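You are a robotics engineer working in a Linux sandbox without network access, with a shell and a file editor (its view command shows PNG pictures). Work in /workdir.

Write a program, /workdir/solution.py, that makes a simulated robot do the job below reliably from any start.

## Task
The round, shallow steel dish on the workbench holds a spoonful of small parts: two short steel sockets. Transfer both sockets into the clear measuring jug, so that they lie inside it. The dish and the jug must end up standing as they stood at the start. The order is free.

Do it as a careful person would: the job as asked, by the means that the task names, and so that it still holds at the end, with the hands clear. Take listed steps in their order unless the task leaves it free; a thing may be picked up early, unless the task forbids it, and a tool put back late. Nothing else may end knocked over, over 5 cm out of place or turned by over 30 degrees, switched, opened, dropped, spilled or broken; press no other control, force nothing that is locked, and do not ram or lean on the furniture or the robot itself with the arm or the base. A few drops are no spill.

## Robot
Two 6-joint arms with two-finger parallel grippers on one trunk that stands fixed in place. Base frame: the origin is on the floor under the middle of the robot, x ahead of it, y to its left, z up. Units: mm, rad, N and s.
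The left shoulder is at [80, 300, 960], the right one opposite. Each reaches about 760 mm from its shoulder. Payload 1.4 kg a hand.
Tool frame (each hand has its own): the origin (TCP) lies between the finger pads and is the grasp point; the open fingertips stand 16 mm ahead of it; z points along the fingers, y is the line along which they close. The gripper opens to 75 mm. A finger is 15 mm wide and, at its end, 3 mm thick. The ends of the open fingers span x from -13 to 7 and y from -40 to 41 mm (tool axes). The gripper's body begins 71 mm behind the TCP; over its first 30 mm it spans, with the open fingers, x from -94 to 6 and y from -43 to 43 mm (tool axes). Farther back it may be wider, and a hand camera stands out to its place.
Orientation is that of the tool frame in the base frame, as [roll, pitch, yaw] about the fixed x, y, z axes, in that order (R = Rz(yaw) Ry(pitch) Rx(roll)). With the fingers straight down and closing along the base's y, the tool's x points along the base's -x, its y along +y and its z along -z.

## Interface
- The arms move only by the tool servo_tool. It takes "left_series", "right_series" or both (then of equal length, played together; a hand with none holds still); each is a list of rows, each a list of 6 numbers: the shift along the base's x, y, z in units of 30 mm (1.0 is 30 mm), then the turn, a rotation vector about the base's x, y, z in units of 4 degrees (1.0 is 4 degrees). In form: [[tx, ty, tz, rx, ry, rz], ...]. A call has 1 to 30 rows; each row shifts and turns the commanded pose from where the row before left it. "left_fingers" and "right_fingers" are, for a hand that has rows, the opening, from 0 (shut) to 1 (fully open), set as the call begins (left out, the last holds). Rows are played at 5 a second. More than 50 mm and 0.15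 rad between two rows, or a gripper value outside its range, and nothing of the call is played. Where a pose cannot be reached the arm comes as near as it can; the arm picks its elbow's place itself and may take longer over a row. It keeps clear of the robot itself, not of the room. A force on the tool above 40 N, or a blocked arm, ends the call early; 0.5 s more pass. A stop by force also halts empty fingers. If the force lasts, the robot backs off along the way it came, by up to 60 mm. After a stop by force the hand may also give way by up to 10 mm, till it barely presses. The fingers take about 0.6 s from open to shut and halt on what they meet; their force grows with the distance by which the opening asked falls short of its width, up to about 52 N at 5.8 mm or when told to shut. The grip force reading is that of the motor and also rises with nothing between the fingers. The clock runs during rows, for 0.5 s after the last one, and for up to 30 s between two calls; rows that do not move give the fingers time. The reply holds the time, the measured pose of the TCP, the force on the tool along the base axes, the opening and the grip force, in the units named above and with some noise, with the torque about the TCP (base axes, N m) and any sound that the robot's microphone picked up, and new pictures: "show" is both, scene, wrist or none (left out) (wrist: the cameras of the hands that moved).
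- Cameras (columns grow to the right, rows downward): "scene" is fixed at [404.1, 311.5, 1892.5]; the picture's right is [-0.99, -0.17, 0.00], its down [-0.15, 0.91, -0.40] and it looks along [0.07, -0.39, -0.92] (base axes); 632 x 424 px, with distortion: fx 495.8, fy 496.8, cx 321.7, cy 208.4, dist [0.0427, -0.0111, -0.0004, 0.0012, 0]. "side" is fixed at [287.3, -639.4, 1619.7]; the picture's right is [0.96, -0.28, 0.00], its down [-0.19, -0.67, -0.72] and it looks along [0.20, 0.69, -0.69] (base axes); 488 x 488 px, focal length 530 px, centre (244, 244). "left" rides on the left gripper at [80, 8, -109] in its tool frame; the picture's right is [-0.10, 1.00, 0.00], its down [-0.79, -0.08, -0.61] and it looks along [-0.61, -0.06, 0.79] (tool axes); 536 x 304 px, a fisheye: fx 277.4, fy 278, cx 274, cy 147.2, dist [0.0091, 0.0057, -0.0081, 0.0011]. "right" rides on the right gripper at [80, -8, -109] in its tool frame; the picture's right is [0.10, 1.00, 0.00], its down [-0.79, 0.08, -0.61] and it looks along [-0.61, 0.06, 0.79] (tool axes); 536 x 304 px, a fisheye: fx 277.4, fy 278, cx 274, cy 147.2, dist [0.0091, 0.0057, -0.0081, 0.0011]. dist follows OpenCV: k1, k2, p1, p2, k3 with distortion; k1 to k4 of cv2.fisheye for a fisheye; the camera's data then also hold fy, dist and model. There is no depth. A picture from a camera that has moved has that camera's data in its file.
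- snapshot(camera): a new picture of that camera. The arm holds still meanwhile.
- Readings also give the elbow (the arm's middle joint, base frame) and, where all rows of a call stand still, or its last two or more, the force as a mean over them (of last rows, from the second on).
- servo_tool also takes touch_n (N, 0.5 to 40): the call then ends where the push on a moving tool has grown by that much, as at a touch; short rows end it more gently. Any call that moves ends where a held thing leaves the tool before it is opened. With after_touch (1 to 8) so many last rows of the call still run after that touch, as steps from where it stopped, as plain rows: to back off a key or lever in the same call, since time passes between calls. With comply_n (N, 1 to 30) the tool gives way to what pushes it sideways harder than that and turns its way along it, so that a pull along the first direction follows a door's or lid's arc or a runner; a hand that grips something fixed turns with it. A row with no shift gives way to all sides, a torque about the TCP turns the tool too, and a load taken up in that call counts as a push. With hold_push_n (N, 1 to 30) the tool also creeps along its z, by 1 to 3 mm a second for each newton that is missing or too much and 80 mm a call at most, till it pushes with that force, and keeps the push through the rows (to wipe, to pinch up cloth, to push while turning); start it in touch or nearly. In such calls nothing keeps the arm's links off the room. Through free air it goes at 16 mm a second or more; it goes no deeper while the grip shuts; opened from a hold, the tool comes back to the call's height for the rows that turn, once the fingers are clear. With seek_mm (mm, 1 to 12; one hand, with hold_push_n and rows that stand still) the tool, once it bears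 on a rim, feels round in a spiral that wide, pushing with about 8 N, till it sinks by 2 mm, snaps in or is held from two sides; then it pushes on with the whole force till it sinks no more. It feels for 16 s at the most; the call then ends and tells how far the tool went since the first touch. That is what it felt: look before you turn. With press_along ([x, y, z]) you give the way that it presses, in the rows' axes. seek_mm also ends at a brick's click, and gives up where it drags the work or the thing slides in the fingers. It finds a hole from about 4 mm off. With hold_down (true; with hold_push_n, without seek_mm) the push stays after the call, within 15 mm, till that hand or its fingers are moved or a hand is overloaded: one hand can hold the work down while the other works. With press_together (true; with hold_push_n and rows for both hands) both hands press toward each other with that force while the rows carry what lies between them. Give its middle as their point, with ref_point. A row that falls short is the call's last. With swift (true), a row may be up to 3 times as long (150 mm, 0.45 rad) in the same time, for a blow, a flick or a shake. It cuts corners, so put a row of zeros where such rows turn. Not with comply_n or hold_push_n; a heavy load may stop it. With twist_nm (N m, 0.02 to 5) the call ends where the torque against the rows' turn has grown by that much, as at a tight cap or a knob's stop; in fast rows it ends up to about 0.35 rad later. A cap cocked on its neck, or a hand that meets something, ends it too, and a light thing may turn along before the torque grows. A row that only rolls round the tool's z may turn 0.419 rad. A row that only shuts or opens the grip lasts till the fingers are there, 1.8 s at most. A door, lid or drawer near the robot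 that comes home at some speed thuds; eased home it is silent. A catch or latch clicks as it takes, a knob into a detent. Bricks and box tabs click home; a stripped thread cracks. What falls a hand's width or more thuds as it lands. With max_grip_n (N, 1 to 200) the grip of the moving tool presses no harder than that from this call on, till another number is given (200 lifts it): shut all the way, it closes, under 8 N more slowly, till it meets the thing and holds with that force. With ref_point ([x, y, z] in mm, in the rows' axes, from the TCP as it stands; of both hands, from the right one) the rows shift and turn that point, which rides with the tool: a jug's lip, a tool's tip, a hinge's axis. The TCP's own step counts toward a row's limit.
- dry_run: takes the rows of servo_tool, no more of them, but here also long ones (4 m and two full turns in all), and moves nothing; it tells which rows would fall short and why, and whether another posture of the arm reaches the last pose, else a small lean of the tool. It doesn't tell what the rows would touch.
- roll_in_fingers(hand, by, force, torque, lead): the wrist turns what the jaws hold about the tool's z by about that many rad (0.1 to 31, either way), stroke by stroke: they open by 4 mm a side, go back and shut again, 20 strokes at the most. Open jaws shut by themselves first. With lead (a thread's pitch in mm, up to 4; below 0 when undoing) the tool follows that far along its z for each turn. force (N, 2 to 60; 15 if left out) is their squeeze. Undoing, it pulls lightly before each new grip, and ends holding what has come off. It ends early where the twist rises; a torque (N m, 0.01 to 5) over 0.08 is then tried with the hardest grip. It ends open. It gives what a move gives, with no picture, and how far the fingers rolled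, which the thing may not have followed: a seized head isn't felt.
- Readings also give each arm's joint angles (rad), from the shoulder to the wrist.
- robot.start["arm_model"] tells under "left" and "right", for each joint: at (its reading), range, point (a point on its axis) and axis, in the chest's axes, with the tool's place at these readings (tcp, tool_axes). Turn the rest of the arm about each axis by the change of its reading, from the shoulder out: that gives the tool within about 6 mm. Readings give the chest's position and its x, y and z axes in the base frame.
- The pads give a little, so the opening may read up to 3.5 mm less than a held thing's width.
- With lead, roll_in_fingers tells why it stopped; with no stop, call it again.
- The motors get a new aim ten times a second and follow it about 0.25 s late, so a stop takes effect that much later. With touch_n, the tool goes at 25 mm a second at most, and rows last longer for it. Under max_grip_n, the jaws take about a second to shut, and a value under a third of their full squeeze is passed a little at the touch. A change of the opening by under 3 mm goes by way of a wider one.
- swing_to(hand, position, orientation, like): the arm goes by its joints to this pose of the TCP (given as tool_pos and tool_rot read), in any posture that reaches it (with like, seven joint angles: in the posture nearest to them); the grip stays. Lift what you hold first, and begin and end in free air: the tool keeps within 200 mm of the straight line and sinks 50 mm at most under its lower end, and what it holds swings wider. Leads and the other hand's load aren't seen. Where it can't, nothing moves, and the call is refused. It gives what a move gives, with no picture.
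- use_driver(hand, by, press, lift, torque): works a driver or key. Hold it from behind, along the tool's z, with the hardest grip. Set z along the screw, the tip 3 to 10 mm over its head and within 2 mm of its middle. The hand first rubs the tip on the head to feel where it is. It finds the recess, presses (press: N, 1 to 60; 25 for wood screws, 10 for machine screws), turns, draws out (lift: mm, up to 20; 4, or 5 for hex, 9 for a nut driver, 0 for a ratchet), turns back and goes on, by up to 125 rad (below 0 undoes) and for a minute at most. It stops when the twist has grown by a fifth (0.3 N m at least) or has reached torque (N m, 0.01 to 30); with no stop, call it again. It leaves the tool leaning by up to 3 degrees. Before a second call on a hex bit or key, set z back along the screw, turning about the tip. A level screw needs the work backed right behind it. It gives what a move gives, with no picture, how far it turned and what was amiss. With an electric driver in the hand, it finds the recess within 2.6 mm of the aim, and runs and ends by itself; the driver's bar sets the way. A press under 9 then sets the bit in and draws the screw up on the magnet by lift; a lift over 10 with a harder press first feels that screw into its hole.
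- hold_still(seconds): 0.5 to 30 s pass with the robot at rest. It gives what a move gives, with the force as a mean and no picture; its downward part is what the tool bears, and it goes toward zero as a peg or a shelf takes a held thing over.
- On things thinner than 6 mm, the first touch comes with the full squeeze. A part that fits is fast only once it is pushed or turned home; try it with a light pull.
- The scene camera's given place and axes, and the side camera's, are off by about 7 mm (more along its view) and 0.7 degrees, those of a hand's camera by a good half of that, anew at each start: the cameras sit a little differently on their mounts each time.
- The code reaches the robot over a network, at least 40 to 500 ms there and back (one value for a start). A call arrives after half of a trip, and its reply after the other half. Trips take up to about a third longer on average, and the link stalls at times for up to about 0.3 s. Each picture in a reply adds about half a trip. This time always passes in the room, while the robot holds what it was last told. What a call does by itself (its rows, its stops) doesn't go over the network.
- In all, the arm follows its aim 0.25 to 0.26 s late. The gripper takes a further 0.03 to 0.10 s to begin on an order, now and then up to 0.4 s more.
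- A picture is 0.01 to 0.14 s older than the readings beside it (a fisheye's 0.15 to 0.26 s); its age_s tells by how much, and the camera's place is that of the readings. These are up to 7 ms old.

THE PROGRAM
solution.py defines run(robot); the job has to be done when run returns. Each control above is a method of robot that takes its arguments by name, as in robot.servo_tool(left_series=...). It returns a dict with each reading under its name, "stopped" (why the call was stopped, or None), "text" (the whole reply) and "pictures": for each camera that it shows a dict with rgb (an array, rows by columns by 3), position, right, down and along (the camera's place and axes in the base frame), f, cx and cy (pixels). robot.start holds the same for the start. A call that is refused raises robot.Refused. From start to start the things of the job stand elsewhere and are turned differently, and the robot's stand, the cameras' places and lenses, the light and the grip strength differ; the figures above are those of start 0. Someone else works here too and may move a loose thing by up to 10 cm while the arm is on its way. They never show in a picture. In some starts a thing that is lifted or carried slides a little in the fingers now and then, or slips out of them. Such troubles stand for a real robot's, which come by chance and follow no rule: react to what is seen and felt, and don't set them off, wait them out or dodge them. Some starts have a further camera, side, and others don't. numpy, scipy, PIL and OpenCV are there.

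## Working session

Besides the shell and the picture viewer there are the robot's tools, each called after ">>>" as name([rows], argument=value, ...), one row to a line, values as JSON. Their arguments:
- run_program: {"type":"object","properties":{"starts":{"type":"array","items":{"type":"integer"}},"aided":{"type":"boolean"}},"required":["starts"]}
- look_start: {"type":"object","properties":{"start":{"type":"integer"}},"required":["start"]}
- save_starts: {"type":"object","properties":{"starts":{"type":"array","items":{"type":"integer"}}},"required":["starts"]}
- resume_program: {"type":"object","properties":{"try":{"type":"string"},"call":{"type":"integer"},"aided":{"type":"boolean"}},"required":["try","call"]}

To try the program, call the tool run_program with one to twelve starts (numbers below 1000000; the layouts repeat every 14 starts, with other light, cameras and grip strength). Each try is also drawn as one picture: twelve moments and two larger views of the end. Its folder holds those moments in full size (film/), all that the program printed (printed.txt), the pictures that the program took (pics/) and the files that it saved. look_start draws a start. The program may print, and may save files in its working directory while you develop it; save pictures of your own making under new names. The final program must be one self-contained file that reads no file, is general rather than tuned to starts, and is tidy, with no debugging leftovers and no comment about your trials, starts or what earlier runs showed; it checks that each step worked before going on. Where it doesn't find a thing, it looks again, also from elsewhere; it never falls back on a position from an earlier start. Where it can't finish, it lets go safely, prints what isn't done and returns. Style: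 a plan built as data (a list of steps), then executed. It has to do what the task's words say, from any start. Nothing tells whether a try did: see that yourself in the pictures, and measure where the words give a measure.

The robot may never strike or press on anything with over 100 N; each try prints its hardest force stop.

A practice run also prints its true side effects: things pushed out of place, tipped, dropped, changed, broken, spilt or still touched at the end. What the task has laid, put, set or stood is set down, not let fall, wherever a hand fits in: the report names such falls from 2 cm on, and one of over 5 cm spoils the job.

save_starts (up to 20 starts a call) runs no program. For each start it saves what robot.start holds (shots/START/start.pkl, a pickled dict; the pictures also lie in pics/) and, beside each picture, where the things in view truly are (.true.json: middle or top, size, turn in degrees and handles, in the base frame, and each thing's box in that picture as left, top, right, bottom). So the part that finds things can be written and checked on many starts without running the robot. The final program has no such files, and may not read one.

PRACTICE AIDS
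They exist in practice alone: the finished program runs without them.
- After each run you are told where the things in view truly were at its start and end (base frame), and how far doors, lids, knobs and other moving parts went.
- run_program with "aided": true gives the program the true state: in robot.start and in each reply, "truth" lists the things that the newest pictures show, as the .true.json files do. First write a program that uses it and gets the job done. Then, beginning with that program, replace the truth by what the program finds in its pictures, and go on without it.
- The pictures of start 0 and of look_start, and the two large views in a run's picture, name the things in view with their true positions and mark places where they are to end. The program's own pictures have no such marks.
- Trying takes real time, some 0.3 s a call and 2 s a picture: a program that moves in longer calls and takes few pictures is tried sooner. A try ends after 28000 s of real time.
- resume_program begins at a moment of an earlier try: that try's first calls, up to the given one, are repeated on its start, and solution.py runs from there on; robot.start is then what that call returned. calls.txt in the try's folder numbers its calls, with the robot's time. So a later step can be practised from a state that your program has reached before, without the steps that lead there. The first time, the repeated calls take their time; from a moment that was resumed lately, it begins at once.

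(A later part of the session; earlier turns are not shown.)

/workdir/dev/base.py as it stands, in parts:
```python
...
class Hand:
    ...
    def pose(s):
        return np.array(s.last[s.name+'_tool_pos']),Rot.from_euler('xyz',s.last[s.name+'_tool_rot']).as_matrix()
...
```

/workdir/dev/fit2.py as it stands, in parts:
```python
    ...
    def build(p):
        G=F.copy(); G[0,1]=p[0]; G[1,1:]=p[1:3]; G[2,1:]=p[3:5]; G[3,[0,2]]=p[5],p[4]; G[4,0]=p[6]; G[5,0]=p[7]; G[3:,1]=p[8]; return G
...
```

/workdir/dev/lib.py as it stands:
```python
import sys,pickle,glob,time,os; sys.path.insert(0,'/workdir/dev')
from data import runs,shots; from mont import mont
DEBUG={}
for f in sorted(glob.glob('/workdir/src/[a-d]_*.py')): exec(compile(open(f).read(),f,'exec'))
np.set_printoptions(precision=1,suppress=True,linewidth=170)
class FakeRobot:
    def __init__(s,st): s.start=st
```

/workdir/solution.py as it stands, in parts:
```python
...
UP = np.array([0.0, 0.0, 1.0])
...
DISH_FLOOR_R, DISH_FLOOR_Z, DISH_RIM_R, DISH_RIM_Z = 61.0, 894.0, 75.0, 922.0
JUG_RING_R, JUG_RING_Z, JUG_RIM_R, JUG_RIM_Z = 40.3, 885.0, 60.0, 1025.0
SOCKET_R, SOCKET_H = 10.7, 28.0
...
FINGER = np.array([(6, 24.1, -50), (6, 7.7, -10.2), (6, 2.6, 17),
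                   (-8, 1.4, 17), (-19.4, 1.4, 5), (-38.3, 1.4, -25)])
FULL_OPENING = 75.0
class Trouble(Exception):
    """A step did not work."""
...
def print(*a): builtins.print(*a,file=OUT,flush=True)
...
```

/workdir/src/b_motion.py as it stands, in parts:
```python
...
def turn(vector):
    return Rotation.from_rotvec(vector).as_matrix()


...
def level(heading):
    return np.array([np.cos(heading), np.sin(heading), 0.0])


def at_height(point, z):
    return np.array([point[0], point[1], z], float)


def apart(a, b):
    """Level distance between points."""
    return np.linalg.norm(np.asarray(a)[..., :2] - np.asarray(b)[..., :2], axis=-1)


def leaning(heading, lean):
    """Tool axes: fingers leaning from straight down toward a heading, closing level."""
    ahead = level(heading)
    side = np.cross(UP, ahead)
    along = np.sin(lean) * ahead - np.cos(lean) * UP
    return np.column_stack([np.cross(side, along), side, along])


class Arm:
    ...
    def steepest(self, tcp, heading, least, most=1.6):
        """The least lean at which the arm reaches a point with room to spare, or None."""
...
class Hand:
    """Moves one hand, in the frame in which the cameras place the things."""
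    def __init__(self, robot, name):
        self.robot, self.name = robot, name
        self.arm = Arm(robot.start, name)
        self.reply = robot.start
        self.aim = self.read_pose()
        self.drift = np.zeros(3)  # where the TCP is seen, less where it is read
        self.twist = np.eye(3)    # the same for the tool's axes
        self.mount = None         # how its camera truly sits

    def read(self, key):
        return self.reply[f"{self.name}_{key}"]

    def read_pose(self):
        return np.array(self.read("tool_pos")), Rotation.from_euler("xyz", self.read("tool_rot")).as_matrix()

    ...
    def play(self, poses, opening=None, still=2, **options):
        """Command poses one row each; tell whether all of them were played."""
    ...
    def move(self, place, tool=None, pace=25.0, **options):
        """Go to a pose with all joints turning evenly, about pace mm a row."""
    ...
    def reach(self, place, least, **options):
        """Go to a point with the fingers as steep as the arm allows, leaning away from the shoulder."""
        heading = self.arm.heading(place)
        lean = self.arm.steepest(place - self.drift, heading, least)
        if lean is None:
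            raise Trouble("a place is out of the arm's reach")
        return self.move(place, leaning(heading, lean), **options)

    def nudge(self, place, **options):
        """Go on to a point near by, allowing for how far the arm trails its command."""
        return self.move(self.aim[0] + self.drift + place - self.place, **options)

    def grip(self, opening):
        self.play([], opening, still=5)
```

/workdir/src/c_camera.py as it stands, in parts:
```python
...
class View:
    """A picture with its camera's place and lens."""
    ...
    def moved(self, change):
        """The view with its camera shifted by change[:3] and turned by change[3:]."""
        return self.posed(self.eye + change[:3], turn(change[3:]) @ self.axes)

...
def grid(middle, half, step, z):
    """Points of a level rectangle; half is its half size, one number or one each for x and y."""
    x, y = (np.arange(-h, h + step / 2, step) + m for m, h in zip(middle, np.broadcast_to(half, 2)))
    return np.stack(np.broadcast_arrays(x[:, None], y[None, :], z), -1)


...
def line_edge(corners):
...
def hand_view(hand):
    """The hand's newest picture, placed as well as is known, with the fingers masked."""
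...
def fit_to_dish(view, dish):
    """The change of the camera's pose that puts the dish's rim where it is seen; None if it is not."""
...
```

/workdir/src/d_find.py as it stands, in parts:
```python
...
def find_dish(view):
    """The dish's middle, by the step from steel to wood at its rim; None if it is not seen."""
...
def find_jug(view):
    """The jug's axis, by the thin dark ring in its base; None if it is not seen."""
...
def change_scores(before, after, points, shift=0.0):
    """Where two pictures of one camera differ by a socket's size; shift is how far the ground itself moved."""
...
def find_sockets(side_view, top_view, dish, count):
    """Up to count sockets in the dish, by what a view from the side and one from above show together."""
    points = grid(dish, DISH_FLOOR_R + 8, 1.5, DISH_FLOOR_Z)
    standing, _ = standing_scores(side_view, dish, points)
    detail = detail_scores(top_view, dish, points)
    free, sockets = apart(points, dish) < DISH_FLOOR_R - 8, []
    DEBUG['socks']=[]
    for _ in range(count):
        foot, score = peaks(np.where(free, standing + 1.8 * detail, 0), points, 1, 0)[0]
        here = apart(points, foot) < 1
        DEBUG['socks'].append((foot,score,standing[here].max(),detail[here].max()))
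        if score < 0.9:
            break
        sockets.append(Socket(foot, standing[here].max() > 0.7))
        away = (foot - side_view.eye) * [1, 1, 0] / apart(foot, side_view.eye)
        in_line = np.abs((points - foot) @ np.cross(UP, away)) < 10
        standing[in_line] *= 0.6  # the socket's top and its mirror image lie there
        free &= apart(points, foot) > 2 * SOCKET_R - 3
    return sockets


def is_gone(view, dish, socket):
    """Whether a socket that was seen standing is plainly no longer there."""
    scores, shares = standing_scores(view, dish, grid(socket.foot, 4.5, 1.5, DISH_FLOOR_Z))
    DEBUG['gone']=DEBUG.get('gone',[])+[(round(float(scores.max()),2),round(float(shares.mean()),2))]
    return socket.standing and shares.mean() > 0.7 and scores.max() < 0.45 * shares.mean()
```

```bash
cd /workdir/src; sed -i 's/standing + 1.8 \* detail, 0)/standing + 4 * detail ** 2, 0)/; s/if score < 0.9:/if score < 0.72:/' d_find.py
cat > e_grasp.py <<'E'
# ---------------------------------------------------------------- choosing a grasp

Grasp = namedtuple("Grasp", "place tool opening room")

FINGER_POINTS = np.vstack([line_edge(FINGER)[:, 0] * [1, side, 1] for side in (0, 1)])
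BODY_POINTS = np.array([(x, y, z) for z in (-45, -80, -115) for x in (-94, -45, 6) for y in (-62, 0, 62)]
                       + [(x, y, z) for z in (-95, -130) for x in (60, 105) for y in (-22, 22)], float)


def off_wall(points, middle, foot, rim):
    """Distance from points to a round wall that runs from foot to rim, each a (radius, height)."""
    section = np.stack([apart(points, middle), points[..., 2]], -1) - foot
    wall = np.subtract(rim, foot)
    share = np.clip(section @ wall / (wall @ wall), 0, 1)
    return np.linalg.norm(section - share[..., None] * wall, axis=-1)


def off_post(points, middle, radius, top):
    """Distance from points to an upright cylinder; below zero inside it."""
    return np.maximum(apart(points, middle) - radius, points[..., 2] - top)


def clear_of_jug(place, tool, jug):
    """Whether the hand passes the jug on its way straight out to a pose."""
    back = -at_height(tool[:, 2], 0) / np.linalg.norm(tool[:2, 2])
    body = place + BODY_POINTS @ tool.T + np.arange(0, 300, 20)[:, None, None] * back
    return off_post(body, jug, JUG_RIM_R, JUG_RIM_Z).min() > 8


def fit_fingers(place, tool, dish, others):
    """The grasp at about this place that leaves the open fingers most room."""
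    spreads, best = np.arange(SOCKET_R - 2, 29), []
    for side in (1, -1):
        finger = FINGER_POINTS + spreads[:, None, None] * [0, 1, 0]
        points = place + (finger * [1, side, 1]) @ tool.T
        gaps = [off_wall(points, dish, (DISH_FLOOR_R, DISH_FLOOR_Z), (DISH_RIM_R, DISH_RIM_Z))]
        gaps += [off_post(points, other.foot, SOCKET_R, other.foot[2] + SOCKET_H) for other in others]
        room = np.minimum(np.minimum.accumulate(np.min(gaps, axis=(0, 2))), spreads - SOCKET_R)
        widest = np.flatnonzero(room > room.max() - 0.5)[-1]
        best.append((max(spreads[widest], SOCKET_R + 2), room[widest]))
    (left, left_room), (right, right_room) = best
    return Grasp(place + tool[:, 1] * (left - right) / 2, tool, left + right, min(left_room, right_room))


def choose_grasp(hand, sockets, dish, jug):
    """The best grasp on any of the sockets, or None; a deep one straight from the shoulder is liked best."""
    choices = []
    for swing in (0.0, 0.25, -0.25, 0.5, -0.5, 0.75, -0.75):
        for socket in sockets:
            heading = hand.arm.heading(socket.foot) + swing
            lean = hand.arm.steepest(socket.foot - 5 * level(heading) + 35 * UP - hand.drift, heading, 0.49, 0.85)
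            if lean is None:
                continue
            tool = leaning(heading, lean)
            others = [other for other in sockets if other is not socket]
            for back, height, cost in ((2, 4, 0), (7, 4, 1), (2, 10, 2))[:3 if socket.standing else 2]:
                tip = socket.foot - back * level(heading) + height * UP
                grasp = fit_fingers(tip - tool @ (FINGER[2] * [1, 0, 1]), tool, dish, others)
                if clear_of_jug(grasp.place, tool, jug):
                    choices.append((min(grasp.room, 7) - cost - 3 * abs(swing), grasp))
        if choices and max(merit for merit, _ in choices) > 5:
            break
    return max(choices, key=lambda choice: choice[0])[1] if choices else None


E
cat > f_job.py <<'E'
# ---------------------------------------------------------------- the job

SOCKETS = 2
CARRY_Z = 1085.0       # a held socket passes well over the jug's rim
INNER_RADIUS = 330.0   # this near its shoulder, a hand is clear of the bench
HELD = (16.0, 30.0)    # the finger gap on a socket


class Job:
    """What is known so far, and the steps that use it."""

    def __init__(self, robot):
        self.robot = robot
        self.hands = [Hand(robot, name) for name in ("right", "left")]
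        self.hand = None
        self.first_view = self.view = None
        self.first_dish = self.dish = self.jug = None
        self.sockets, self.grasp = [], None
        self.in_jug = 0

    # -- helpers

    def inner(self, point, z):
        arm = self.hand.arm
        return at_height(arm.points[0] + INNER_RADIUS * level(arm.heading(point)), z)

    def holds(self):
        return HELD[0] < self.hand.read("finger_gap") < HELD[1]

    def must(self, done):
        if not done:
            raise Trouble(f"a move ended early ({self.hand.reply['stopped'] or 'out of reach'})")

    def must_hold(self):
        if not self.holds():
            raise Trouble("no socket is between the fingers")

    def sight_dish(self):
        """The hand's newest view, after correcting the hand's pose by the dish's rim; None without the rim."""
        hand = self.hand
        view = hand_view(hand)
        change = fit_to_dish(view, self.dish)
        if change is None:
            return None
        hand.drift = hand.drift + change[:3] + (turn(change[3:]) - np.eye(3)) @ (hand.place - view.eye)
        hand.twist = turn(change[3:]) @ hand.twist
        return view.moved(change)

    def follow_jug(self):
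        """Look for the jug in the newest scene picture; tell whether it stands somewhere else now."""
        jug = find_jug(View(self.hand.reply["pictures"]["scene"]))
        if jug is None or apart(jug, self.jug) < 10:
            return False
        self.jug = jug
        return True

    def over_jug(self, z):
        return at_height(self.jug - 15 * level(self.hand.arm.heading(self.jug)), z)

    # -- steps

    def clear_hands(self):
        for hand in self.hands:
            hand.move(hand.place + [-20, 0, 70])
            hand.park()

    def survey(self):
        """Find the dish and the jug, and count a socket that has newly come to lie in the jug."""
        view = View(self.robot.snapshot(camera="scene")["pictures"]["scene"])
        dish, jug = find_dish(view), find_jug(view)
        if dish is None or jug is None:
            raise Trouble(f"the {'dish' if dish is None else 'jug'} is not seen")
        if self.view is None:
            self.first_view, self.first_dish = view, dish
            self.hand = min(self.hands, key=lambda hand: apart(hand.arm.points[0], dish))
        else:
            points = grid(jug, 70, 1.5, JUG_RING_Z + 12)
            change = change_scores(self.view, view, points, jug - self.jug)
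            DEBUG['change']=change[apart(points, jug) < 45].max()
            self.in_jug += int(change[apart(points, jug) < 45].max() > 0.35)
        self.view, self.dish, self.jug = view, dish, jug

    def look_into_dish(self):
        hand = self.hand
        place = at_height(self.dish - 70 * level(hand.arm.heading(self.dish)), 985)
        self.must(hand.reach(self.inner(place, 1020), 0.35, opening=FULL_OPENING))
        self.must(hand.reach(place, 0.42, show="wrist"))
        view = self.sight_dish()
        if view is None:
            raise Trouble("the hand camera does not see the dish")
        self.sockets = find_sockets(view, self.view, self.dish, SOCKETS - self.in_jug)
        if not self.sockets:
            raise Trouble("no socket is seen")
        self.grasp = choose_grasp(hand, self.sockets, self.dish, self.jug)
        if self.grasp is None:
            raise Trouble("the socket is out of the hand's reach")

    def close_in(self):
        """Come down by stages, each time correcting the hand's pose and checking that nothing has moved."""
        hand, grasp = self.hand, self.grasp
        ahead = np.cross(grasp.tool[:, 1], UP)
        for back, up in ((35, 60), (13, 37)):
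            self.must(hand.move(grasp.place - back * ahead + up * UP, grasp.tool,
                                pace=12, opening=grasp.opening, show="wrist"))
            view = self.sight_dish() or hand_view(hand)
            if any(is_gone(view, self.dish, socket) for socket in self.sockets):
                raise Trouble("a socket is no longer where it was seen")

    def grip(self):
        hand = self.hand
        for _ in range(3):
            if not hand.nudge(self.grasp.place, pace=6, touch_n=8):
                break
            if np.linalg.norm(hand.place - self.grasp.place) < 2.5:
                break
        if hand.place[2] > self.grasp.place[2] + 7:
            raise Trouble("the fingers came down on something")
        hand.grip(0)
        self.must_hold()

    def lift(self):
        hand = self.hand
        hand.move(self.grasp.place + 55 * UP, pace=10)
        self.must_hold()
        shoulder = hand.arm.points[0]
        radius = min(apart(point, shoulder) for point in (self.dish, self.over_jug(0)))
        hand.reach(at_height(shoulder + radius * level(hand.arm.heading(self.dish)), CARRY_Z), 0.6,
                   pace=18, show="scene")
        self.must_hold()

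    def carry(self):
        self.follow_jug()
        for _ in range(3):
            arrived = self.hand.reach(self.over_jug(CARRY_Z), 0.7, pace=18, show="scene")
            self.must_hold()
            self.must(arrived)
            if not self.follow_jug():
                return
        raise Trouble("the jug does not stay in one place")

    def release(self):
        """Lower the socket into the jug's mouth, as far as the leaning fingers stay over its rim, and let go."""
        hand = self.hand
        lean = np.arccos(-hand.aim[1][2, 2])
        depth = min(39 / np.tan(lean) - 6 / np.sin(lean) - 25, -8)
        self.must(hand.nudge(self.over_jug(JUG_RIM_Z - depth), pace=8))
        self.must_hold()
        hand.grip(38)

    def withdraw(self):
        """Let go where the hand is, rise clear of everything, and park."""
        hand = self.hand
        if hand.is_parked():
            return
        if hand.place[2] < 960:
            hand.grip(self.grasp.opening)
        hand.move(hand.place + 50 * UP, pace=12)
        hand.reach(self.inner(hand.place, max(hand.place[2], 1020)), 0.35)
        hand.park()

    def confirm(self):
        before = self.in_jug
        self.survey()
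        if self.in_jug == before:
            raise Trouble("the socket is not seen in the jug")


Stage = namedtuple("Stage", "aim steps recovery tries is_done")

TRANSFER = [Job.look_into_dish, Job.close_in, Job.grip, Job.lift, Job.carry, Job.release, Job.withdraw, Job.confirm]
RECOVERY = [Job.withdraw, Job.survey]

PLAN = [
    Stage("find the dish and the jug", [Job.clear_hands, Job.survey], [], 3, lambda job: job.view is not None),
    Stage("put the first socket into the jug", TRANSFER, RECOVERY, 6, lambda job: job.in_jug >= 1),
    Stage("put the second socket into the jug", TRANSFER, RECOVERY, 6, lambda job: job.in_jug >= 2),
]


def attempt(job, steps):
    """Run steps until one fails; tell whether all worked."""
    for step in steps:
        try:
            step(job)
        except (Trouble, job.robot.Refused) as trouble:
            print(f"{step.__name__}: {trouble}")
            return False
    return True


def run(robot):
    job = Job(robot)
    for number, stage in enumerate(PLAN):
        for _ in range(stage.tries):
            if not stage.is_done(job) and not attempt(job, stage.steps):
                attempt(job, stage.recovery)
        if not stage.is_done(job):
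            print("Not done: " + "; ".join(left.aim for left in PLAN[number:]) + ".")
            return
    print("Both sockets lie in the jug.")
E
python - <<'E'
p='/workdir/src/b_motion.py'; s=open(p).read()
s=s.replace('''    def grip(self, opening):
        self.play([], opening, still=5)
''','''    def grip(self, opening):
        self.play([], opening, still=5)

    def park(self):
        """Go beside the trunk, out of the scene camera's view of the bench."""
        self.move(self.parking + self.drift, leaning(self.arm.heading(self.parking), 0.1))

    def is_parked(self):
        return np.linalg.norm(self.read_pose()[0] - self.parking) < 30
''').replace('''        self.drift = np.zeros(3)  #''','''        self.parking = np.array([275.0, np.sign(self.arm.points[0, 1]) * 450, 990.0])
        self.drift = np.zeros(3)  #''')
open(p,'w').write(s)
E
cat > ../dev/harness.py <<'E'


# ---- dev harness
import pickle as _pk, time as _t
DEBUG={}
_OUT=open('trace.txt','w'); _LOG=[]; _K={}; _STEP=['']
np.set_printoptions(precision=1,suppress=True,linewidth=200)
def _p(*a): print(*a,file=_OUT,flush=True)
def _truth(r):
    for n in('socket','measuring jug','steel parts dish'):
        t=[t for t in r.get('truth',[]) if t['name']==n]
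        if t and (n!='socket' or len(t)==2): _K[n]=t
_play=Hand.play
def _logged(self,poses,opening=None,still=2,**o):
    ok=_play(self,poses,opening,still,**o); r=self.reply; _truth(r)
    _LOG.append((_STEP[0],self.name,self.drift.copy(),self.twist.copy(),r))
    _p('  ',_STEP[0],self.name[0],r['clock'],'at',self.place,'trail',self.read_pose()[0]-self.aim[0],'lean',round(float(np.degrees(np.arccos(-self.aim[1][2,2])))),'F',self.read('ft_force'),'gap',self.read('finger_gap'),'' if ok else 'STOP '+str(r['stopped']),r.get('heard') or '',[(t['centre'],t.get('tilt')) for t in _K.get('socket',[])] or '')
    return ok
Hand.play=_logged
def _wrap(f):
    def g(job):
        _STEP[0]=f.__name__; DEBUG.clear()
        try: HOOK(job,f.__name__); f(job)
        except Exception as e: _p('TROUBLE',f.__name__,e); raise
        finally:
            d={k:(np.round(v,2) if np.isscalar(v) else [tuple(np.round(x,2).tolist() for x in y) for y in v] if isinstance(v,list) else np.round(v,2).tolist()) for k,v in DEBUG.items()}
            if d: _p(f.__name__,{k:(round(float(v),2) if np.isscalar(v) else v) for k,v in d.items()},'drift',job.hand.drift if job.hand else '')
            if f.__name__ in('survey','confirm'): _p('   dish',job.dish,'jug',job.jug,'in',job.in_jug); job.view is None or _LOG.append((f.__name__,'scene',job.dish,job.jug,job.view.rgb.astype(np.uint8)))
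            if f.__name__.startswith('look') and job.grasp: _p('   grasp',job.grasp.place,job.grasp.opening,round(float(job.grasp.room),1),'swing',round(float(np.arctan2(job.grasp.tool[1,2],job.grasp.tool[0,2])-job.hand.arm.heading(job.grasp.place)),2))
    g.__name__=f.__name__; return g
def HOOK(job,name): pass
PLAN=[s._replace(steps=[_wrap(f) for f in s.steps],recovery=[_wrap(f) for f in s.recovery]) for s in PLAN]
_run=run
def run(robot):
    _truth(robot.start)
    try: _run(robot)
    finally: _pk.dump((robot.start,_LOG),open('log.pkl','wb'))
E
cat > ../dev/build.sh <<'E'
#!/bin/sh
# build.sh [extra hook file]: dev build with logging
cd /workdir; cat src/[a-f]_*.py dev/harness.py $1 > solution.py; python -m py_compile solution.py && python -m pyflakes solution.py 2>/dev/null; echo built
E
chmod +x ../dev/build.sh; ../dev/build.sh; cd ../dev; python e9.py | tail -22
```

```text
built
0 jug [0.96, 0.68, 0.92] bench 0.21 [  76. -112.] [] | 1 jug [0.6, 0.52, 0.1] bench 0.08  [] | 2 jug [0.73, 0.78, 0.1] bench 0.24 [133. -29.] [] | 4 jug [0.53, 0.76, 0.04] bench 0.07  [] | 5 jug [0.62, 0.71, 0.28] bench 0.46 [-43.  42.] [] | 6 jug [0.7, 0.66, 0.04] bench 0.07  [] | 7 jug [0.7, 0.64, 0.05] bench 0.18  [] | 8 jug [0.99] bench 0.14  [] | 9 jug [0.99, 0.74, 0.99] bench 0.11  [] | 10 jug [0.64, 0.57, 0.03] bench 0.08  [] | 11 jug [0.7, 0.82, 0.04] bench 0.04  [] | 12 jug [0.97] bench 0.24 [  19. -129.] [] | 13 jug [0.68, 0.78, 0.03] bench 0.08  [] | 15 jug [0.61, 0.71, 0.05] bench 0.06  [] | 17 jug [0.65, 0.84, 0.04] bench 0.17  [] | 20 jug [0.01] bench 0.05  [] | 21 jug [0.01] bench 0.04  [] | 22 jug [0.02] bench 0.05  [] | 23 jug [0.01] bench 0.8 [127.  53.] [9] | 24 jug [0.01] bench 0.91 [124. 137.] [1] | 25 jug [0.01] bench 0.6 [115. 128.] [9] | 26 jug [0.02] bench 0.76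 [123. 347.] [] | 27 jug [0.02] bench 0.06  [] | 28 jug [0.01] bench 0.04  [] | 29 jug [0.02] bench 0.06  [] | 30 jug [0.01] bench 0.89 [ 75. 160.] [4] | 31 jug [] bench 0.89 [115.  62.] [1] | 
real lowest
 [[ 0.    1.    1.    0.9   0.79  0.16  3.2   0.  ]
 [24.    0.    1.    0.96  0.79  0.21  2.06  0.  ]
 [30.    0.    1.    0.98  0.84  0.18  3.54  0.  ]
 [27.    0.    1.    1.    0.83  0.21  0.71  0.  ]
 [ 0.    0.    1.    1.04  0.94  0.16  2.06  0.  ]] 
worst err
 [[26.    1.    1.    1.52  0.42  0.53 10.   90.  ]
 [21.    1.    1.    1.94  0.73  0.55  9.71 90.  ]
 [20.    1.    1.    1.43  0.76  0.41  9.51 90.  ]
 [29.    1.    1.    1.7   0.87  0.45  7.5  90.  ]
 [26.    1.    1.    2.35  0.84  0.61  6.8  90.  ]
 [31.    1.    1.    1.8   0.56  0.56  6.8  90.  ]
 [28.    1.    1.    2.24  0.34  0.69  5.22 90.  ]]
false highest
 [[ 4.    1.    0.    1.1   0.13  0.49 47.2  90.  ]
 [17.    1.    0.    0.86  0.08  0.44 22.02  0.  ]
 [10.    1.    0.    0.55  0.36  0.22 24.6   0.  ]
 [ 9.    1.    0.    0.53  0.35  0.21 23.38  0.  ]
 [25.    1.    0.    0.49  0.34  0.2  19.47  0.  ]]
[2.06 2.94] [4.83 9.61]
```

>>> run_program(starts=[0,4,17,30], aided=true)

```text
start 0: the program ran to its end; ended at 95 s after 38 calls; force stops 0; side effects: none; picture: runs/011_start0/film.png
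truly, at the start (base frame, mm): socket middle [550.0, 195.0, 908.0], turned -180.0 degrees; measuring jug middle [582.0, -155.0, 952.0], turned -44.0 degrees; socket middle [550.0, 245.0, 908.0], turned -180.0 degrees; steel parts dish middle [560.0, 220.0, 901.0], turned 180.0 degrees; vernier caliper middle [645.0, 550.0, 882.0], turned -90.0 degrees; caliper slide middle [655.0, 616.0, 884.0], slid to 20.0 (shut 0.0, open 150.0); oiling brush middle [826.0, -310.0, 888.0], turned -175.0 degrees; sanding block middle [766.0, -50.0, 895.0], turned -100.0 degrees; parts scale tare button middle [840.0, 365.0, 899.0], slid to -0.0 (shut 0.0, open 2.0); batch card middle [826.0, 170.0, 881.0], turned -85.0 degrees
truly, at the end (base frame, mm): socket middle [596.0, -158.0, 895.0], turned 54.0 degrees; measuring jug middle [580.0, -154.0, 952.0], turned -43.0 degrees; socket middle [542.0, -133.0, 894.0], turned 43.0 degrees; steel parts dish middle [560.0, 220.0, 901.0], turned -180.0 degrees; vernier caliper middle [645.0, 550.0, 882.0], turned -90.0 degrees; caliper slide middle [655.0, 616.0, 884.0], slid to 20.0 (shut 0.0, open 150.0)
truly, parts that move: caliper slide slides from 0 (shut) to 150 (open) mm: 20 at the start, 20 to 20 on the way, 20 at the end; parts scale tare button slides from 0 (shut) to 2 (open) mm: -0 at the start, -0 to -0 on the way, -0 at the end; middle workbench drawer slides from 0 (shut) to 565 (open) mm: 0 at the start, 0 to 0 on the way, 0 at the end; left workbench drawer slides from 0 (shut) to 565 (open) mm: 0 at the start, 0 to 0 on the way, 0 at the end
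Both sockets lie in the jug.

start 4: the program ran to its end; ended at 226 s after 89 calls; force stops 1, the hardest at 40 N; side effects: none; picture: runs/011_start4/film.png
truly, at the start (base frame, mm): socket middle [589.0, 95.0, 908.0], turned -180.0 degrees; measuring jug middle [612.0, -165.0, 952.0], turned 178.0 degrees; socket middle [589.0, 145.0, 908.0], turned -180.0 degrees; steel parts dish middle [599.0, 120.0, 901.0], turned 180.0 degrees; vernier caliper middle [695.0, 450.0, 882.0], turned -90.0 degrees; caliper slide middle [705.0, 516.0, 884.0], slid to 20.0 (shut 0.0, open 150.0); sanding block middle [805.0, -150.0, 895.0], turned -100.0 degrees
truly, at the end (base frame, mm): socket middle [591.0, 88.0, 908.0], turned 153.0 degrees; measuring jug middle [612.0, -164.0, 952.0], turned 179.0 degrees; socket middle [618.0, -141.0, 898.0], turned -7.0 degrees; caliper slide middle [705.0, 516.0, 884.0], slid to 20.0 (shut 0.0, open 150.0); vernier caliper middle [695.0, 450.0, 882.0], turned -90.0 degrees
truly, parts that move: caliper slide slides from 0 (shut) to 150 (open) mm: 20 at the start, 20 to 20 on the way, 20 at the end; parts scale tare button slides from 0 (shut) to 2 (open) mm: -0 at the start, -0 to -0 on the way, -0 at the end; middle workbench drawer slides from 0 (shut) to 565 (open) mm: 0 at the start, 0 to 0 on the way, 0 at the end; left workbench drawer slides from 0 (shut) to 565 (open) mm: 0 at the start, 0 to 0 on the way, 0 at the end
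grip: the fingers came down on something
grip: the fingers came down on something
grip: the fingers came down on something
grip: the fingers came down on something
grip: the fingers came down on something
grip: the fingers came down on something
grip: the fingers came down on something
Not done: put the second socket into the jug.

start 17: the program ran to its end; ended at 113 s after 47 calls; force stops 0; side effects: none; picture: runs/011_start17/film.png
truly, at the start (base frame, mm): socket middle [586.0, 195.0, 908.0], turned -180.0 degrees; measuring jug middle [610.0, 33.0, 952.0], turned -34.0 degrees; socket middle [586.0, 245.0, 908.0], turned -180.0 degrees; steel parts dish middle [596.0, 220.0, 901.0], turned 180.0 degrees; vernier caliper middle [695.0, 550.0, 882.0], turned -90.0 degrees; caliper slide middle [705.0, 616.0, 884.0], slid to 20.0 (shut 0.0, open 150.0)
truly, at the end (base frame, mm): socket middle [602.0, 28.0, 895.0], turned -146.0 degrees; measuring jug middle [610.0, 33.0, 952.0], turned -34.0 degrees; socket middle [630.0, 38.0, 894.0], turned 91.0 degrees; steel parts dish middle [596.0, 220.0, 901.0], turned 180.0 degrees
truly, parts that move: caliper slide slides from 0 (shut) to 150 (open) mm: 20 at the start, 20 to 20 on the way, 20 at the end; parts scale tare button slides from 0 (shut) to 2 (open) mm: -0 at the start, -0 to -0 on the way, -0 at the end; middle workbench drawer slides from 0 (shut) to 565 (open) mm: 0 at the start, 0 to 0 on the way, 0 at the end; left workbench drawer slides from 0 (shut) to 565 (open) mm: 0 at the start, 0 to 0 on the way, 0 at the end
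grip: the fingers came down on something
Both sockets lie in the jug.

start 30: the program ran to its end; ended at 165 s after 65 calls; force stops 0; side effects: none; picture: runs/011_start30/film.png
truly, at the start (base frame, mm): socket middle [610.0, 39.0, 908.0], turned -180.0 degrees; measuring jug middle [563.0, -251.0, 952.0], turned -5.0 degrees; socket middle [610.0, 89.0, 908.0], turned -180.0 degrees; vernier caliper middle [645.0, 450.0, 882.0], turned -90.0 degrees; steel parts dish middle [620.0, 64.0, 901.0], turned 180.0 degrees; caliper slide middle [655.0, 516.0, 884.0], slid to 20.0 (shut 0.0, open 150.0); left workbench drawer middle [745.0, 505.0, 755.0], slid to 0.0 (shut 0.0, open 565.0); parts scale tare button middle [840.0, 265.0, 899.0], slid to -0.0 (shut 0.0, open 2.0)
truly, at the end (base frame, mm): socket middle [610.0, 39.0, 908.0], turned -180.0 degrees; measuring jug middle [563.0, -251.0, 952.0], turned -5.0 degrees; socket middle [610.0, 89.0, 908.0], turned -180.0 degrees; vernier caliper middle [645.0, 450.0, 882.0], turned -90.0 degrees
truly, parts that move: caliper slide slides from 0 (shut) to 150 (open) mm: 20 at the start, 20 to 20 on the way, 20 at the end; left workbench drawer slides from 0 (shut) to 565 (open) mm: 0 at the start, 0 to 0 on the way, 0 at the end; parts scale tare button slides from 0 (shut) to 2 (open) mm: -0 at the start, -0 to -0 on the way, -0 at the end; middle workbench drawer slides from 0 (shut) to 565 (open) mm: 0 at the start, 0 to 0 on the way, 0 at the end
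grip: the fingers came down on something
grip: the fingers came down on something
grip: the fingers came down on something
grip: the fingers came down on something
grip: the fingers came down on something
grip: the fingers came down on something
Not done: put the first socket into the jug; put the second socket into the jug.
```

```bash
cd /workdir/runs; cut -c1-170 011_start30/trace.txt | sed -n '5,18p'; echo; grep -h " grip l" 011_start4/trace.txt 011_start17/trace.txt 011_start0/trace.txt | cut -c1-175 | head -22;  grep -h "40\b.*N\|blocked\|force" 011_start4/trace.txt | cut -c1-250 | head -3
```

```text
survey {'dish': [0.9599999785423279, 0.28999999165534973], 'jug': 1.0} drift [0. 0. 0.]
   dish [618.  63. 922.] jug [ 553. -252.  885.] in 0
   look_into_dish l 14.4 at [ 360.   172.  1019.1] trail [-3.8  1.  -0.9] lean 20 F [-2.5, 2.2, -2.5] gap 75.0   [([610.0, 39.0, 908.0], 0), ([610.0, 89.0, 908.0], 0)]
   look_into_dish l 17.4 at [552.5  91.3 984.7] trail [-1.   0.9 -0.3] lean 28 F [-8.9, 3.7, -4.8] gap 75.0   [([610.0, 39.0, 908.0], 0), ([610.0, 89.0, 908.0], 0)]
look_into_dish {'score': 0.53, 'share': 0.74, 'socks': [([609.0, 88.5, 894.0], 1.03, 0.71, 0.2800000011920929), ([607.5, 39.0, 894.0], 0.99, 0.85, 0.18000000715255737)]} 
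   grasp [602.1  90.6 915.3] 45.0 9.0 swing 0.0
   close_in l 20.1 at [567.8 100.4 968.1] trail [-1.7 -2.8 -7.2] lean 36 F [13.6, -6.0, 4.4] gap 44.9   [([610.0, 39.0, 908.0], 0), ([610.0, 89.0, 908.0], 0)]
   close_in l 22.4 at [589.4  92.7 961.3] trail [-0.6 -2.6  9.1] lean 36 F [0.1, 0.2, 2.6] gap 44.9   [([610.0, 39.0, 908.0], 0), ([610.0, 89.0, 908.0], 0)]
close_in {'score': 0.69, 'share': 0.83, 'gone': [(0.84, 0.93), (0.93, 1.0), (0.68, 0.79), (0.91, 0.98)]} drift [-2.1  2.3 -8.7]
   grip l 24.6 at [592.2  93.2 934.8] trail [0. 0. 0.] lean 36 F [0.5, -0.3, -1.3] gap 44.9 STOP stopped in row 5 (left hand): the force on the tool changed by as much as
TROUBLE grip the fingers came down on something
   withdraw l 26.5 at [592.1  93.8 939.4] trail [-0.1  0.6  4.6] lean 36 F [2.6, -1.7, 1.4] gap 44.9   [([610.0, 39.0, 908.0], 0), ([610.0, 89.0, 908.0], 0)]
   withdraw l 28.7 at [588.8  95.6 997.8] trail [-3.2  1.7  8.5] lean 36 F [-5.0, 1.8, -0.3] gap 44.9   [([610.0, 39.0, 908.0], 0), ([610.0, 89.0, 908.0], 0)]
   withdraw l 31.9 at [ 368.9  181.9 1026.4] trail [1.1 0.8 6.4] lean 20 F [4.3, -1.9, 2.9] gap 44.9   [([610.0, 39.0, 908.0], 0), ([610.0, 89.0, 908.0], 0)]

   grip l 22.8 at [584.9 158.8 950.2] trail [0. 0. 0.] lean 28 F [10.5, -4.0, 2.6] gap 48.0 STOP stopped in row 3 (left hand): the force on the tool changed by as much as was 
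   grip l 49.5 at [600.  155.1 916.9] trail [-0.2  0.5 12.5] lean 28 F [0.1, -0.9, 0.8] gap 47.9   [([589.0, 95.0, 908.0], 0), ([589.0, 145.0, 908.0], 0)]
   grip l 50.8 at [600.1 154.3 920.4] trail [0. 0. 0.] lean 29 F [6.1, -1.9, 2.5] gap 47.9 STOP stopped in row 2 (left hand): the force on the tool changed by as much as was a
   grip l 53.0 at [599.3 153.6 915. ] trail [-0.8 -0.7 -5.4] lean 29 F [-1.9, 0.5, -0.2] gap 20.3   [([589.0, 95.0, 908.0], 0), ([592.0, 148.0, 909.0], 3)]
   grip l 92.8 at [594.6 108.8 960.9] trail [0. 0. 0.] lean 34 F [-6.4, 3.4, -3.9] gap 48.1 STOP stopped in row 3 (left hand): the force on the tool changed by as much as was 
   grip l 116.7 at [594.9 105.1 932.2] trail [0. 0. 0.] lean 31 F [7.8, -2.6, 2.9] gap 47.9 STOP stopped in row 6 (left hand): the force on the tool changed by as much as was 
   grip l 142.3 at [592.  106.6 952.9] trail [0. 0. 0.] lean 33 F [-4.9, 1.8, -2.6] gap 47.9 STOP stopped in row 4 (left hand): the force on the tool changed by as much as was
   grip l 167.0 at [588.6 108.2 949.4] trail [0. 0. 0.] lean 31 F [4.4, -2.0, 0.9] gap 48.3 STOP stopped in row 2 (left hand): the force on the tool changed by as much as was 
   grip l 191.8 at [587.2 108.9 940.7] trail [0. 0. 0.] lean 30 F [9.2, -4.2, 3.3] gap 48.0 STOP stopped in row 3 (left hand): the force on the tool changed by as much as was 
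   grip l 216.3 at [587.1 110.2 970.3] trail [0. 0. 0.] lean 34 F [-6.8, 2.7, -2.3] gap 48.3 STOP stopped in row 2 (left hand): the force on the tool changed by as much as was
   grip l 23.8 at [602.3 235.7 921.5] trail [-0.2 -2.   8.6] lean 28 F [-0.5, -0.5, 1.6] gap 49.0   [([586.0, 195.0, 908.0], 0), ([586.0, 245.0, 908.0], 0)]
   grip l 25.1 at [599.9 235.4 914.8] trail [0. 0. 0.] lean 28 F [-7.6, 0.6, -2.1] gap 49.0 STOP stopped in row 3 (left hand): the force on the tool changed by as much as was 
   grip l 27.1 at [600.  235.6 915.3] trail [0.1 0.2 0.5] lean 28 F [-5.4, 1.0, 0.1] gap 20.0   [([586.0, 195.0, 908.0], 0), ([586.0, 244.0, 908.0], 1)]
   grip l 63.0 at [589.  192.7 949. ] trail [0. 0. 0.] lean 28 F [6.0, -1.1, 1.8] gap 49.8 STOP stopped in row 3 (left hand): the force on the tool changed by as much as was a
   grip l 87.3 at [602.1 187.6 920. ] trail [-0.3 -0.4 11.4] lean 28 F [-0.8, 1.5, 1.8] gap 50.0   [([586.0, 195.0, 908.0], 0), ([629.0, 39.0, 894.0], 90)]
   grip l 88.5 at [601.6 188.5 918.8] trail [0. 0. 0.] lean 29 F [-3.1, 2.4, -0.9] gap 50.0 STOP stopped in row 2 (left hand): the force on the tool changed by as much as was 
   grip l 90.4 at [602.2 188.4 919. ] trail [ 0.6 -0.1  0.2] lean 29 F [-3.3, 1.1, 0.6] gap 22.0   [([584.0, 197.0, 908.0], 1), ([629.0, 39.0, 894.0], 90)]
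   grip l 21.9 at [555.7 240.7 920.2] trail [0.  0.4 6.4] lean 28 F [-2.1, 0.5, 1.3] gap 49.0   [([550.0, 195.0, 908.0], 0), ([550.0, 245.0, 908.0], 0)]
   grip l 23.3 at [553.3 240.8 912.6] trail [0. 0. 0.] lean 28 F [0.0, -0.5, 0.9] gap 49.0 STOP stopped in row 3 (left hand): the force on the tool changed by as much as was a
   grip l 25.1 at [553.5 240.7 912.7] trail [ 0.2 -0.1  0.1] lean 28 F [0.1, 0.4, -0.2] gap 19.8   [([550.0, 195.0, 908.0], 0), ([549.0, 246.0, 908.0], 0)]
   grip l 64.1 at [551.6 194.5 920.7] trail [0.1 2.1 6. ] lean 28 F [-2.4, 0.4, 0.4] gap 50.1   [([550.0, 195.0, 908.0], 0), ([546.0, -134.0, 894.0], 80)]
   grip l 65.6 at [549.6 194.5 912.5] trail [1.7 1.1 2.7] lean 28 F [3.2, -0.5, 2.7] gap 50.1   [([550.0, 195.0, 908.0], 0), ([546.0, -134.0, 894.0], 80)]
   grip l 22.8 at [584.9 158.8 950.2] trail [0. 0. 0.] lean 28 F [10.5, -4.0, 2.6] gap 48.0 STOP stopped in row 3 (left hand): the force on the tool changed by as much as was asked; the commanded pose now lies on the row's line, as far along as the t
   grip l 50.8 at [600.1 154.3 920.4] trail [0. 0. 0.] lean 29 F [6.1, -1.9, 2.5] gap 47.9 STOP stopped in row 2 (left hand): the force on the tool changed by as much as was asked; the commanded pose now lies on the row's line, as far along as the to
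   lift l 56.7 at [584.5 156.3 930.7] trail [0. 0. 0.] lean 23 F [5.9, -3.2, -0.5] gap 20.3 STOP stopped in row 1 (left hand): the force on the tool passed its limit at 40 N (the readings are from after the stop); the commanded pose is now the measur
```

```bash
cd /workdir/src; python - <<'E'
p='f_job.py'; s=open(p).read()
a=s.index('    def grip(self):'); b=s.index('    def lift(self):')
s=s[:a]+'''    def grip(self):
        hand, place = self.hand, self.grasp.place
        self.must(hand.nudge(place, pace=6))
        if 2 < np.linalg.norm(hand.place - place) < 13:
            self.must(hand.nudge(place, pace=3))
        if hand.place[2] > place[2] + 7:
            raise Trouble("the fingers came down on something")
        hand.grip(0)
        self.must_hold()

'''+s[b:]
open(p,'w').write(s)
p='../dev/harness.py'; s=open(p).read()
a=s.index("            d={k:"); b=s.index("            if f.__name__ in('survey'")
s=s[:a]+"            if DEBUG: _p(f.__name__,_r(DEBUG),'drift',job.hand.drift if job.hand else '')\n"+s[b:]
s=s.replace("def _truth","def _r(v): return {k:_r(x) for k,x in v.items()} if isinstance(v,dict) else round(float(v),2) if np.isscalar(v) else [_r(x) for x in v]\ndef _truth").replace("'STOP '+str(r['stopped'])","'STOP '+str(r['stopped'])[:110]")
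open(p,'w').write(s)
E
../dev/build.sh
```

```text
built
```

>>> run_program(starts=[4,17,30,13], aided=true)

```text
start 4: the program ran to its end; ended at 94 s after 35 calls; force stops 2, the hardest at 40 N; side effects: socket is still touched; picture: runs/012_start4/film.png
truly, at the start (base frame, mm): socket middle [589.0, 95.0, 908.0], turned -180.0 degrees; measuring jug middle [612.0, -165.0, 952.0], turned 178.0 degrees; socket middle [589.0, 145.0, 908.0], turned -180.0 degrees; steel parts dish middle [599.0, 120.0, 901.0], turned 180.0 degrees; vernier caliper middle [695.0, 450.0, 882.0], turned -90.0 degrees; caliper slide middle [705.0, 516.0, 884.0], slid to 20.0 (shut 0.0, open 150.0); sanding block middle [805.0, -150.0, 895.0], turned -100.0 degrees
truly, at the end (base frame, mm): socket middle [279.0, 440.0, 1010.0], turned -126.0 degrees; measuring jug middle [618.0, -159.0, 952.0], turned 171.0 degrees; socket middle [610.0, -188.0, 898.0], turned -154.0 degrees
truly, parts that move: caliper slide slides from 0 (shut) to 150 (open) mm: 20 at the start, 20 to 20 on the way, 20 at the end; parts scale tare button slides from 0 (shut) to 2 (open) mm: -0 at the start, -0 to -0 on the way, -0 at the end; middle workbench drawer slides from 0 (shut) to 565 (open) mm: 0 at the start, 0 to 0 on the way, 0 at the end; left workbench drawer slides from 0 (shut) to 565 (open) mm: 0 at the start, 0 to 0 on the way, 0 at the end
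carry: a move ended early (stopped in row 19 (left hand): the force on the tool passed its limit at 40 N (the readings are from after the stop); the commanded pose is now the measured one)
Both sockets lie in the jug.

start 17: the program ran to its end; ended at 108 s after 44 calls; force stops 0; side effects: none; picture: runs/012_start17/film.png
truly, at the start (base frame, mm): socket middle [586.0, 195.0, 908.0], turned -180.0 degrees; measuring jug middle [610.0, 33.0, 952.0], turned -34.0 degrees; socket middle [586.0, 245.0, 908.0], turned -180.0 degrees; steel parts dish middle [596.0, 220.0, 901.0], turned 180.0 degrees; vernier caliper middle [695.0, 550.0, 882.0], turned -90.0 degrees; caliper slide middle [705.0, 616.0, 884.0], slid to 20.0 (shut 0.0, open 150.0)
truly, at the end (base frame, mm): socket middle [599.0, 65.0, 895.0], turned 164.0 degrees; measuring jug middle [610.0, 33.0, 952.0], turned -34.0 degrees; socket middle [620.0, 46.0, 894.0], turned 45.0 degrees; steel parts dish middle [596.0, 220.0, 901.0], turned 180.0 degrees
truly, parts that move: caliper slide slides from 0 (shut) to 150 (open) mm: 20 at the start, 20 to 20 on the way, 20 at the end; parts scale tare button slides from 0 (shut) to 2 (open) mm: -0 at the start, -0 to -0 on the way, -0 at the end; middle workbench drawer slides from 0 (shut) to 565 (open) mm: 0 at the start, 0 to 0 on the way, 0 at the end; left workbench drawer slides from 0 (shut) to 565 (open) mm: 0 at the start, 0 to 0 on the way, 0 at the end
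close_in: a socket is no longer where it was seen
Both sockets lie in the jug.

start 30: the program ran to its end; ended at 103 s after 37 calls; force stops 0; side effects: none; picture: runs/012_start30/film.png
truly, at the start (base frame, mm): socket middle [610.0, 39.0, 908.0], turned -180.0 degrees; measuring jug middle [563.0, -251.0, 952.0], turned -5.0 degrees; socket middle [610.0, 89.0, 908.0], turned -180.0 degrees; vernier caliper middle [645.0, 450.0, 882.0], turned -90.0 degrees; steel parts dish middle [620.0, 64.0, 901.0], turned 180.0 degrees; caliper slide middle [655.0, 516.0, 884.0], slid to 20.0 (shut 0.0, open 150.0); left workbench drawer middle [745.0, 505.0, 755.0], slid to 0.0 (shut 0.0, open 565.0); parts scale tare button middle [840.0, 265.0, 899.0], slid to -0.0 (shut 0.0, open 2.0)
truly, at the end (base frame, mm): socket middle [520.0, -245.0, 898.0], turned 58.0 degrees; measuring jug middle [562.0, -251.0, 952.0], turned -6.0 degrees; socket middle [525.0, -223.0, 898.0], turned 1.0 degrees; vernier caliper middle [645.0, 450.0, 882.0], turned -90.0 degrees
truly, parts that move: caliper slide slides from 0 (shut) to 150 (open) mm: 20 at the start, 20 to 20 on the way, 20 at the end; left workbench drawer slides from 0 (shut) to 565 (open) mm: 0 at the start, 0 to 0 on the way, 0 at the end; parts scale tare button slides from 0 (shut) to 2 (open) mm: -0 at the start, -0 to -0 on the way, -0 at the end; middle workbench drawer slides from 0 (shut) to 565 (open) mm: 0 at the start, 0 to 0 on the way, 0 at the end
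Both sockets lie in the jug.

start 13: the program ran to its end; ended at 96 s after 37 calls; force stops 0; side effects: none; picture: runs/012_start13/film.png
truly, at the start (base frame, mm): socket middle [671.0, 145.0, 908.0], turned -180.0 degrees; measuring jug middle [683.0, -118.0, 952.0], turned -95.0 degrees; socket middle [671.0, 195.0, 908.0], turned -180.0 degrees; steel parts dish middle [681.0, 170.0, 901.0], turned 180.0 degrees; vernier caliper middle [645.0, 500.0, 882.0], turned -90.0 degrees; caliper slide middle [655.0, 566.0, 884.0], slid to 20.0 (shut 0.0, open 150.0); parts scale tare button middle [840.0, 315.0, 899.0], slid to -0.0 (shut 0.0, open 2.0); middle workbench drawer middle [745.0, -50.0, 755.0], slid to 0.0 (shut 0.0, open 565.0)
truly, at the end (base frame, mm): socket middle [668.0, -93.0, 895.0], turned 71.0 degrees; measuring jug middle [683.0, -118.0, 952.0], turned -95.0 degrees; socket middle [664.0, -118.0, 894.0], turned 78.0 degrees; vernier caliper middle [645.0, 500.0, 882.0], turned -90.0 degrees; caliper slide middle [655.0, 566.0, 884.0], slid to 20.0 (shut 0.0, open 150.0)
truly, parts that move: caliper slide slides from 0 (shut) to 150 (open) mm: 20 at the start, 20 to 20 on the way, 20 at the end; parts scale tare button slides from 0 (shut) to 2 (open) mm: -0 at the start, -0 to -0 on the way, -0 at the end; middle workbench drawer slides from 0 (shut) to 565 (open) mm: 0 at the start, 0 to 0 on the way, 0 at the end; left workbench drawer slides from 0 (shut) to 565 (open) mm: 0 at the start, 0 to 0 on the way, 0 at the end
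Both sockets lie in the jug.
```

```bash
cd /workdir/runs; sed 's/\[(\[.*//' 012_start4/trace.txt | cut -c1-200 | sed -n '7,60p'
```

```text
   look_into_dish l 13.9 at [ 374.6  204.6 1020.9] trail [-0.7  2.   0.9] lean 20 F [-4.9, 1.1, -2.8] gap 75.2   
   look_into_dish l 16.7 at [547.1 151.  985.6] trail [1.  1.3 0.6] lean 24 F [-11.2, 2.5, -5.3] gap 75.2   
look_into_dish {'score': 0.54, 'share': 0.72, 'socks': [[[604.0, 103.5, 894.0], 1.43, 0.93, 0.35], [[602.5, 154.5, 894.0], 1.16, 0.87, 0.27]]} drift [  7.2  15.2 -10.4]
   grasp [598.  155.7 915.8] 48.0 9.9 swing 0.0
   close_in l 18.6 at [563.6 164.9 967.2] trail [-0.6  0.1 -8.7] lean 28 F [10.0, -3.4, 3.9] gap 48.1   
   close_in l 20.8 at [583.7 159.9 956.3] trail [-1.6  0.8  3.5] lean 28 F [-9.2, 2.7, -3.0] gap 48.1   
close_in {'score': 0.62, 'share': 0.75, 'gone': [[0.78, 0.79], [0.93, 1.0], [0.79, 0.9], [0.93, 1.0]]} drift [ 9.2 15.2 -8.9]
   grip l 23.9 at [600.2 155.5 920.9] trail [0.6 0.5 8.6] lean 28 F [-1.2, -1.5, 1.0] gap 48.1   
   grip l 25.5 at [598.3 155.4 913. ] trail [1.  0.2 5.8] lean 28 F [7.6, -1.6, 4.7] gap 48.1   
   grip l 27.5 at [598.8 155.2 913. ] trail [ 1.5 -0.   5.8] lean 28 F [3.6, -1.3, 3.6] gap 22.2   
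   lift l 30.1 at [585.9 158.9 944.5] trail [ -4.5   0.9 -19.6] lean 28 F [-0.8, -0.6, -4.0] gap 22.2   
   lift l 33.1 at [ 614.4  130.7 1086.4] trail [1.4 1.7 1.4] lean 50 F [4.1, 0.3, 2.6] gap 22.2   
   carry l 38.1 at [ 627.  -141.  1087.2] trail [-0.2  3.7  2.2] lean 84 F [-6.4, 5.4, -2.9] gap 22.2   
carry {'jug': 0.62} drift [ 9.2 15.2 -8.9]
   release l 40.6 at [ 631.2 -146.8 1043. ] trail [ 3.8  1.6 -6.8] lean 84 F [7.8, -6.3, 1.7] gap 22.2   
   release l 42.6 at [ 630.7 -147.6 1043.5] trail [ 3.3  0.8 -6.3] lean 84 F [4.6, -3.1, 0.5] gap 38.4  thud 
   withdraw l 44.6 at [ 631.3 -146.7 1069.4] trail [  1.5   0.1 -23.6] lean 84 F [-0.8, 1.7, -2.1] gap 38.4   
   withdraw l 49.1 at [ 322.1   95.1 1069.9] trail [ 2.2 -1.7  0.5] lean 20 F [4.4, -3.1, 3.1] gap 38.4   
   withdraw l 53.8 at [283.9 464.6 980.8] trail [-0.3 -0.6 -0.3] lean 6 F [2.6, 2.0, 1.4] gap 38.4   
confirm {'dish': [0.93, 0.3], 'jug': 0.85, 'change': 0.61} drift [ 9.2 15.2 -8.9]
   dish [613. 129. 922.] jug [ 639. -152.  885.] in 1
   look_into_dish l 58.4 at [ 372.8  204.  1017.9] trail [-2.4  1.4 -2.1] lean 20 F [-1.0, 0.6, -0.7] gap 75.3   
   look_into_dish l 61.2 at [544.9 148.4 987. ] trail [-1.2 -1.3  2. ] lean 24 F [-9.9, 2.8, -5.5] gap 75.3   
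look_into_dish {'score': 0.57, 'share': 0.72, 'socks': [[[604.0, 100.5, 894.0], 1.55, 0.88, 0.41]]} drift [  7.1  12.8 -13.8]
   grasp [599.5 105.4 915.6] 50.0 7.8 swing -0.01
   close_in l 63.6 at [566.8 120.3 968. ] trail [ 0.2  2.8 -7.6] lean 32 F [5.9, -1.5, 0.0] gap 50.1   
   close_in l 65.7 at [587.3 112.8 957.3] trail [0.1 3.  4.8] lean 32 F [-1.7, 0.2, 0.7] gap 50.1   
close_in {'score': 0.64, 'share': 0.76, 'gone': [[0.83, 1.0], [0.85, 1.0]]} drift [ 15.   18.4 -11. ]
   grip l 68.9 at [600.2 103.6 921.1] trail [ 0.8  1.2 10.2] lean 32 F [-0.5, 0.8, 2.0] gap 50.1   
   grip l 70.5 at [600.  104.2 912.4] trail [ 1.3 -0.   7. ] lean 32 F [5.4, -1.7, 3.9] gap 50.1   
   grip l 72.5 at [599.3 100.9 912.2] trail [ 0.6 -3.3  6.8] lean 32 F [5.6, -2.5, 3.7] gap 24.5   
   lift l 75.1 at [589.3 106.4 955.2] trail [ -8.1   0.1 -14.2] lean 32 F [-20.9, 8.1, -8.9] gap 24.5   
   lift l 76.8 at [571.5 114.8 906.5] trail [0. 0. 0.] lean 21 F [8.5, -4.1, 0.8] gap 24.5 STOP stopped in row 2 (left hand): the force on the tool passed its limit at 40 N (the readings are from afte
   carry l 82.2 at [ 633.9 -131.3 1034.8] trail [0. 0. 0.] lean 75 F [5.5, -5.1, -1.0] gap 24.5 STOP stopped in row 19 (left hand): the force on the tool passed its limit at 40 N (the readings are fro
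TROUBLE carry a move ended early (stopped in row 19 (left hand): the force on the tool passed its limit at 40 N (the readings are from after the stop); the commanded pose is now the measured one)
carry {'jug': 0.82} drift [ 15.   18.4 -11. ]
   withdraw l 84.6 at [ 621.3 -119.6 1086.2] trail [ 1.6  0.  10.7] lean 75 F [5.3, -5.1, 0.6] gap 24.5   
   withdraw l 88.8 at [ 331.5   99.9 1113.4] trail [ 7.2 -2.6 27.2] lean 20 F [1.6, -1.2, 1.5] gap 24.5   
   withdraw l 93.2 at [ 291.3  467.8 1005.4] trail [ 1.3 -0.6 26.4] lean 6 F [1.7, 1.0, 1.2] gap 24.5   
survey {'dish': [0.94, 0.3], 'jug': 0.78, 'change': 0.55} drift [ 15.   18.4 -11. ]
   dish [604. 107. 922.] jug [ 644. -150.  885.] in 2
```

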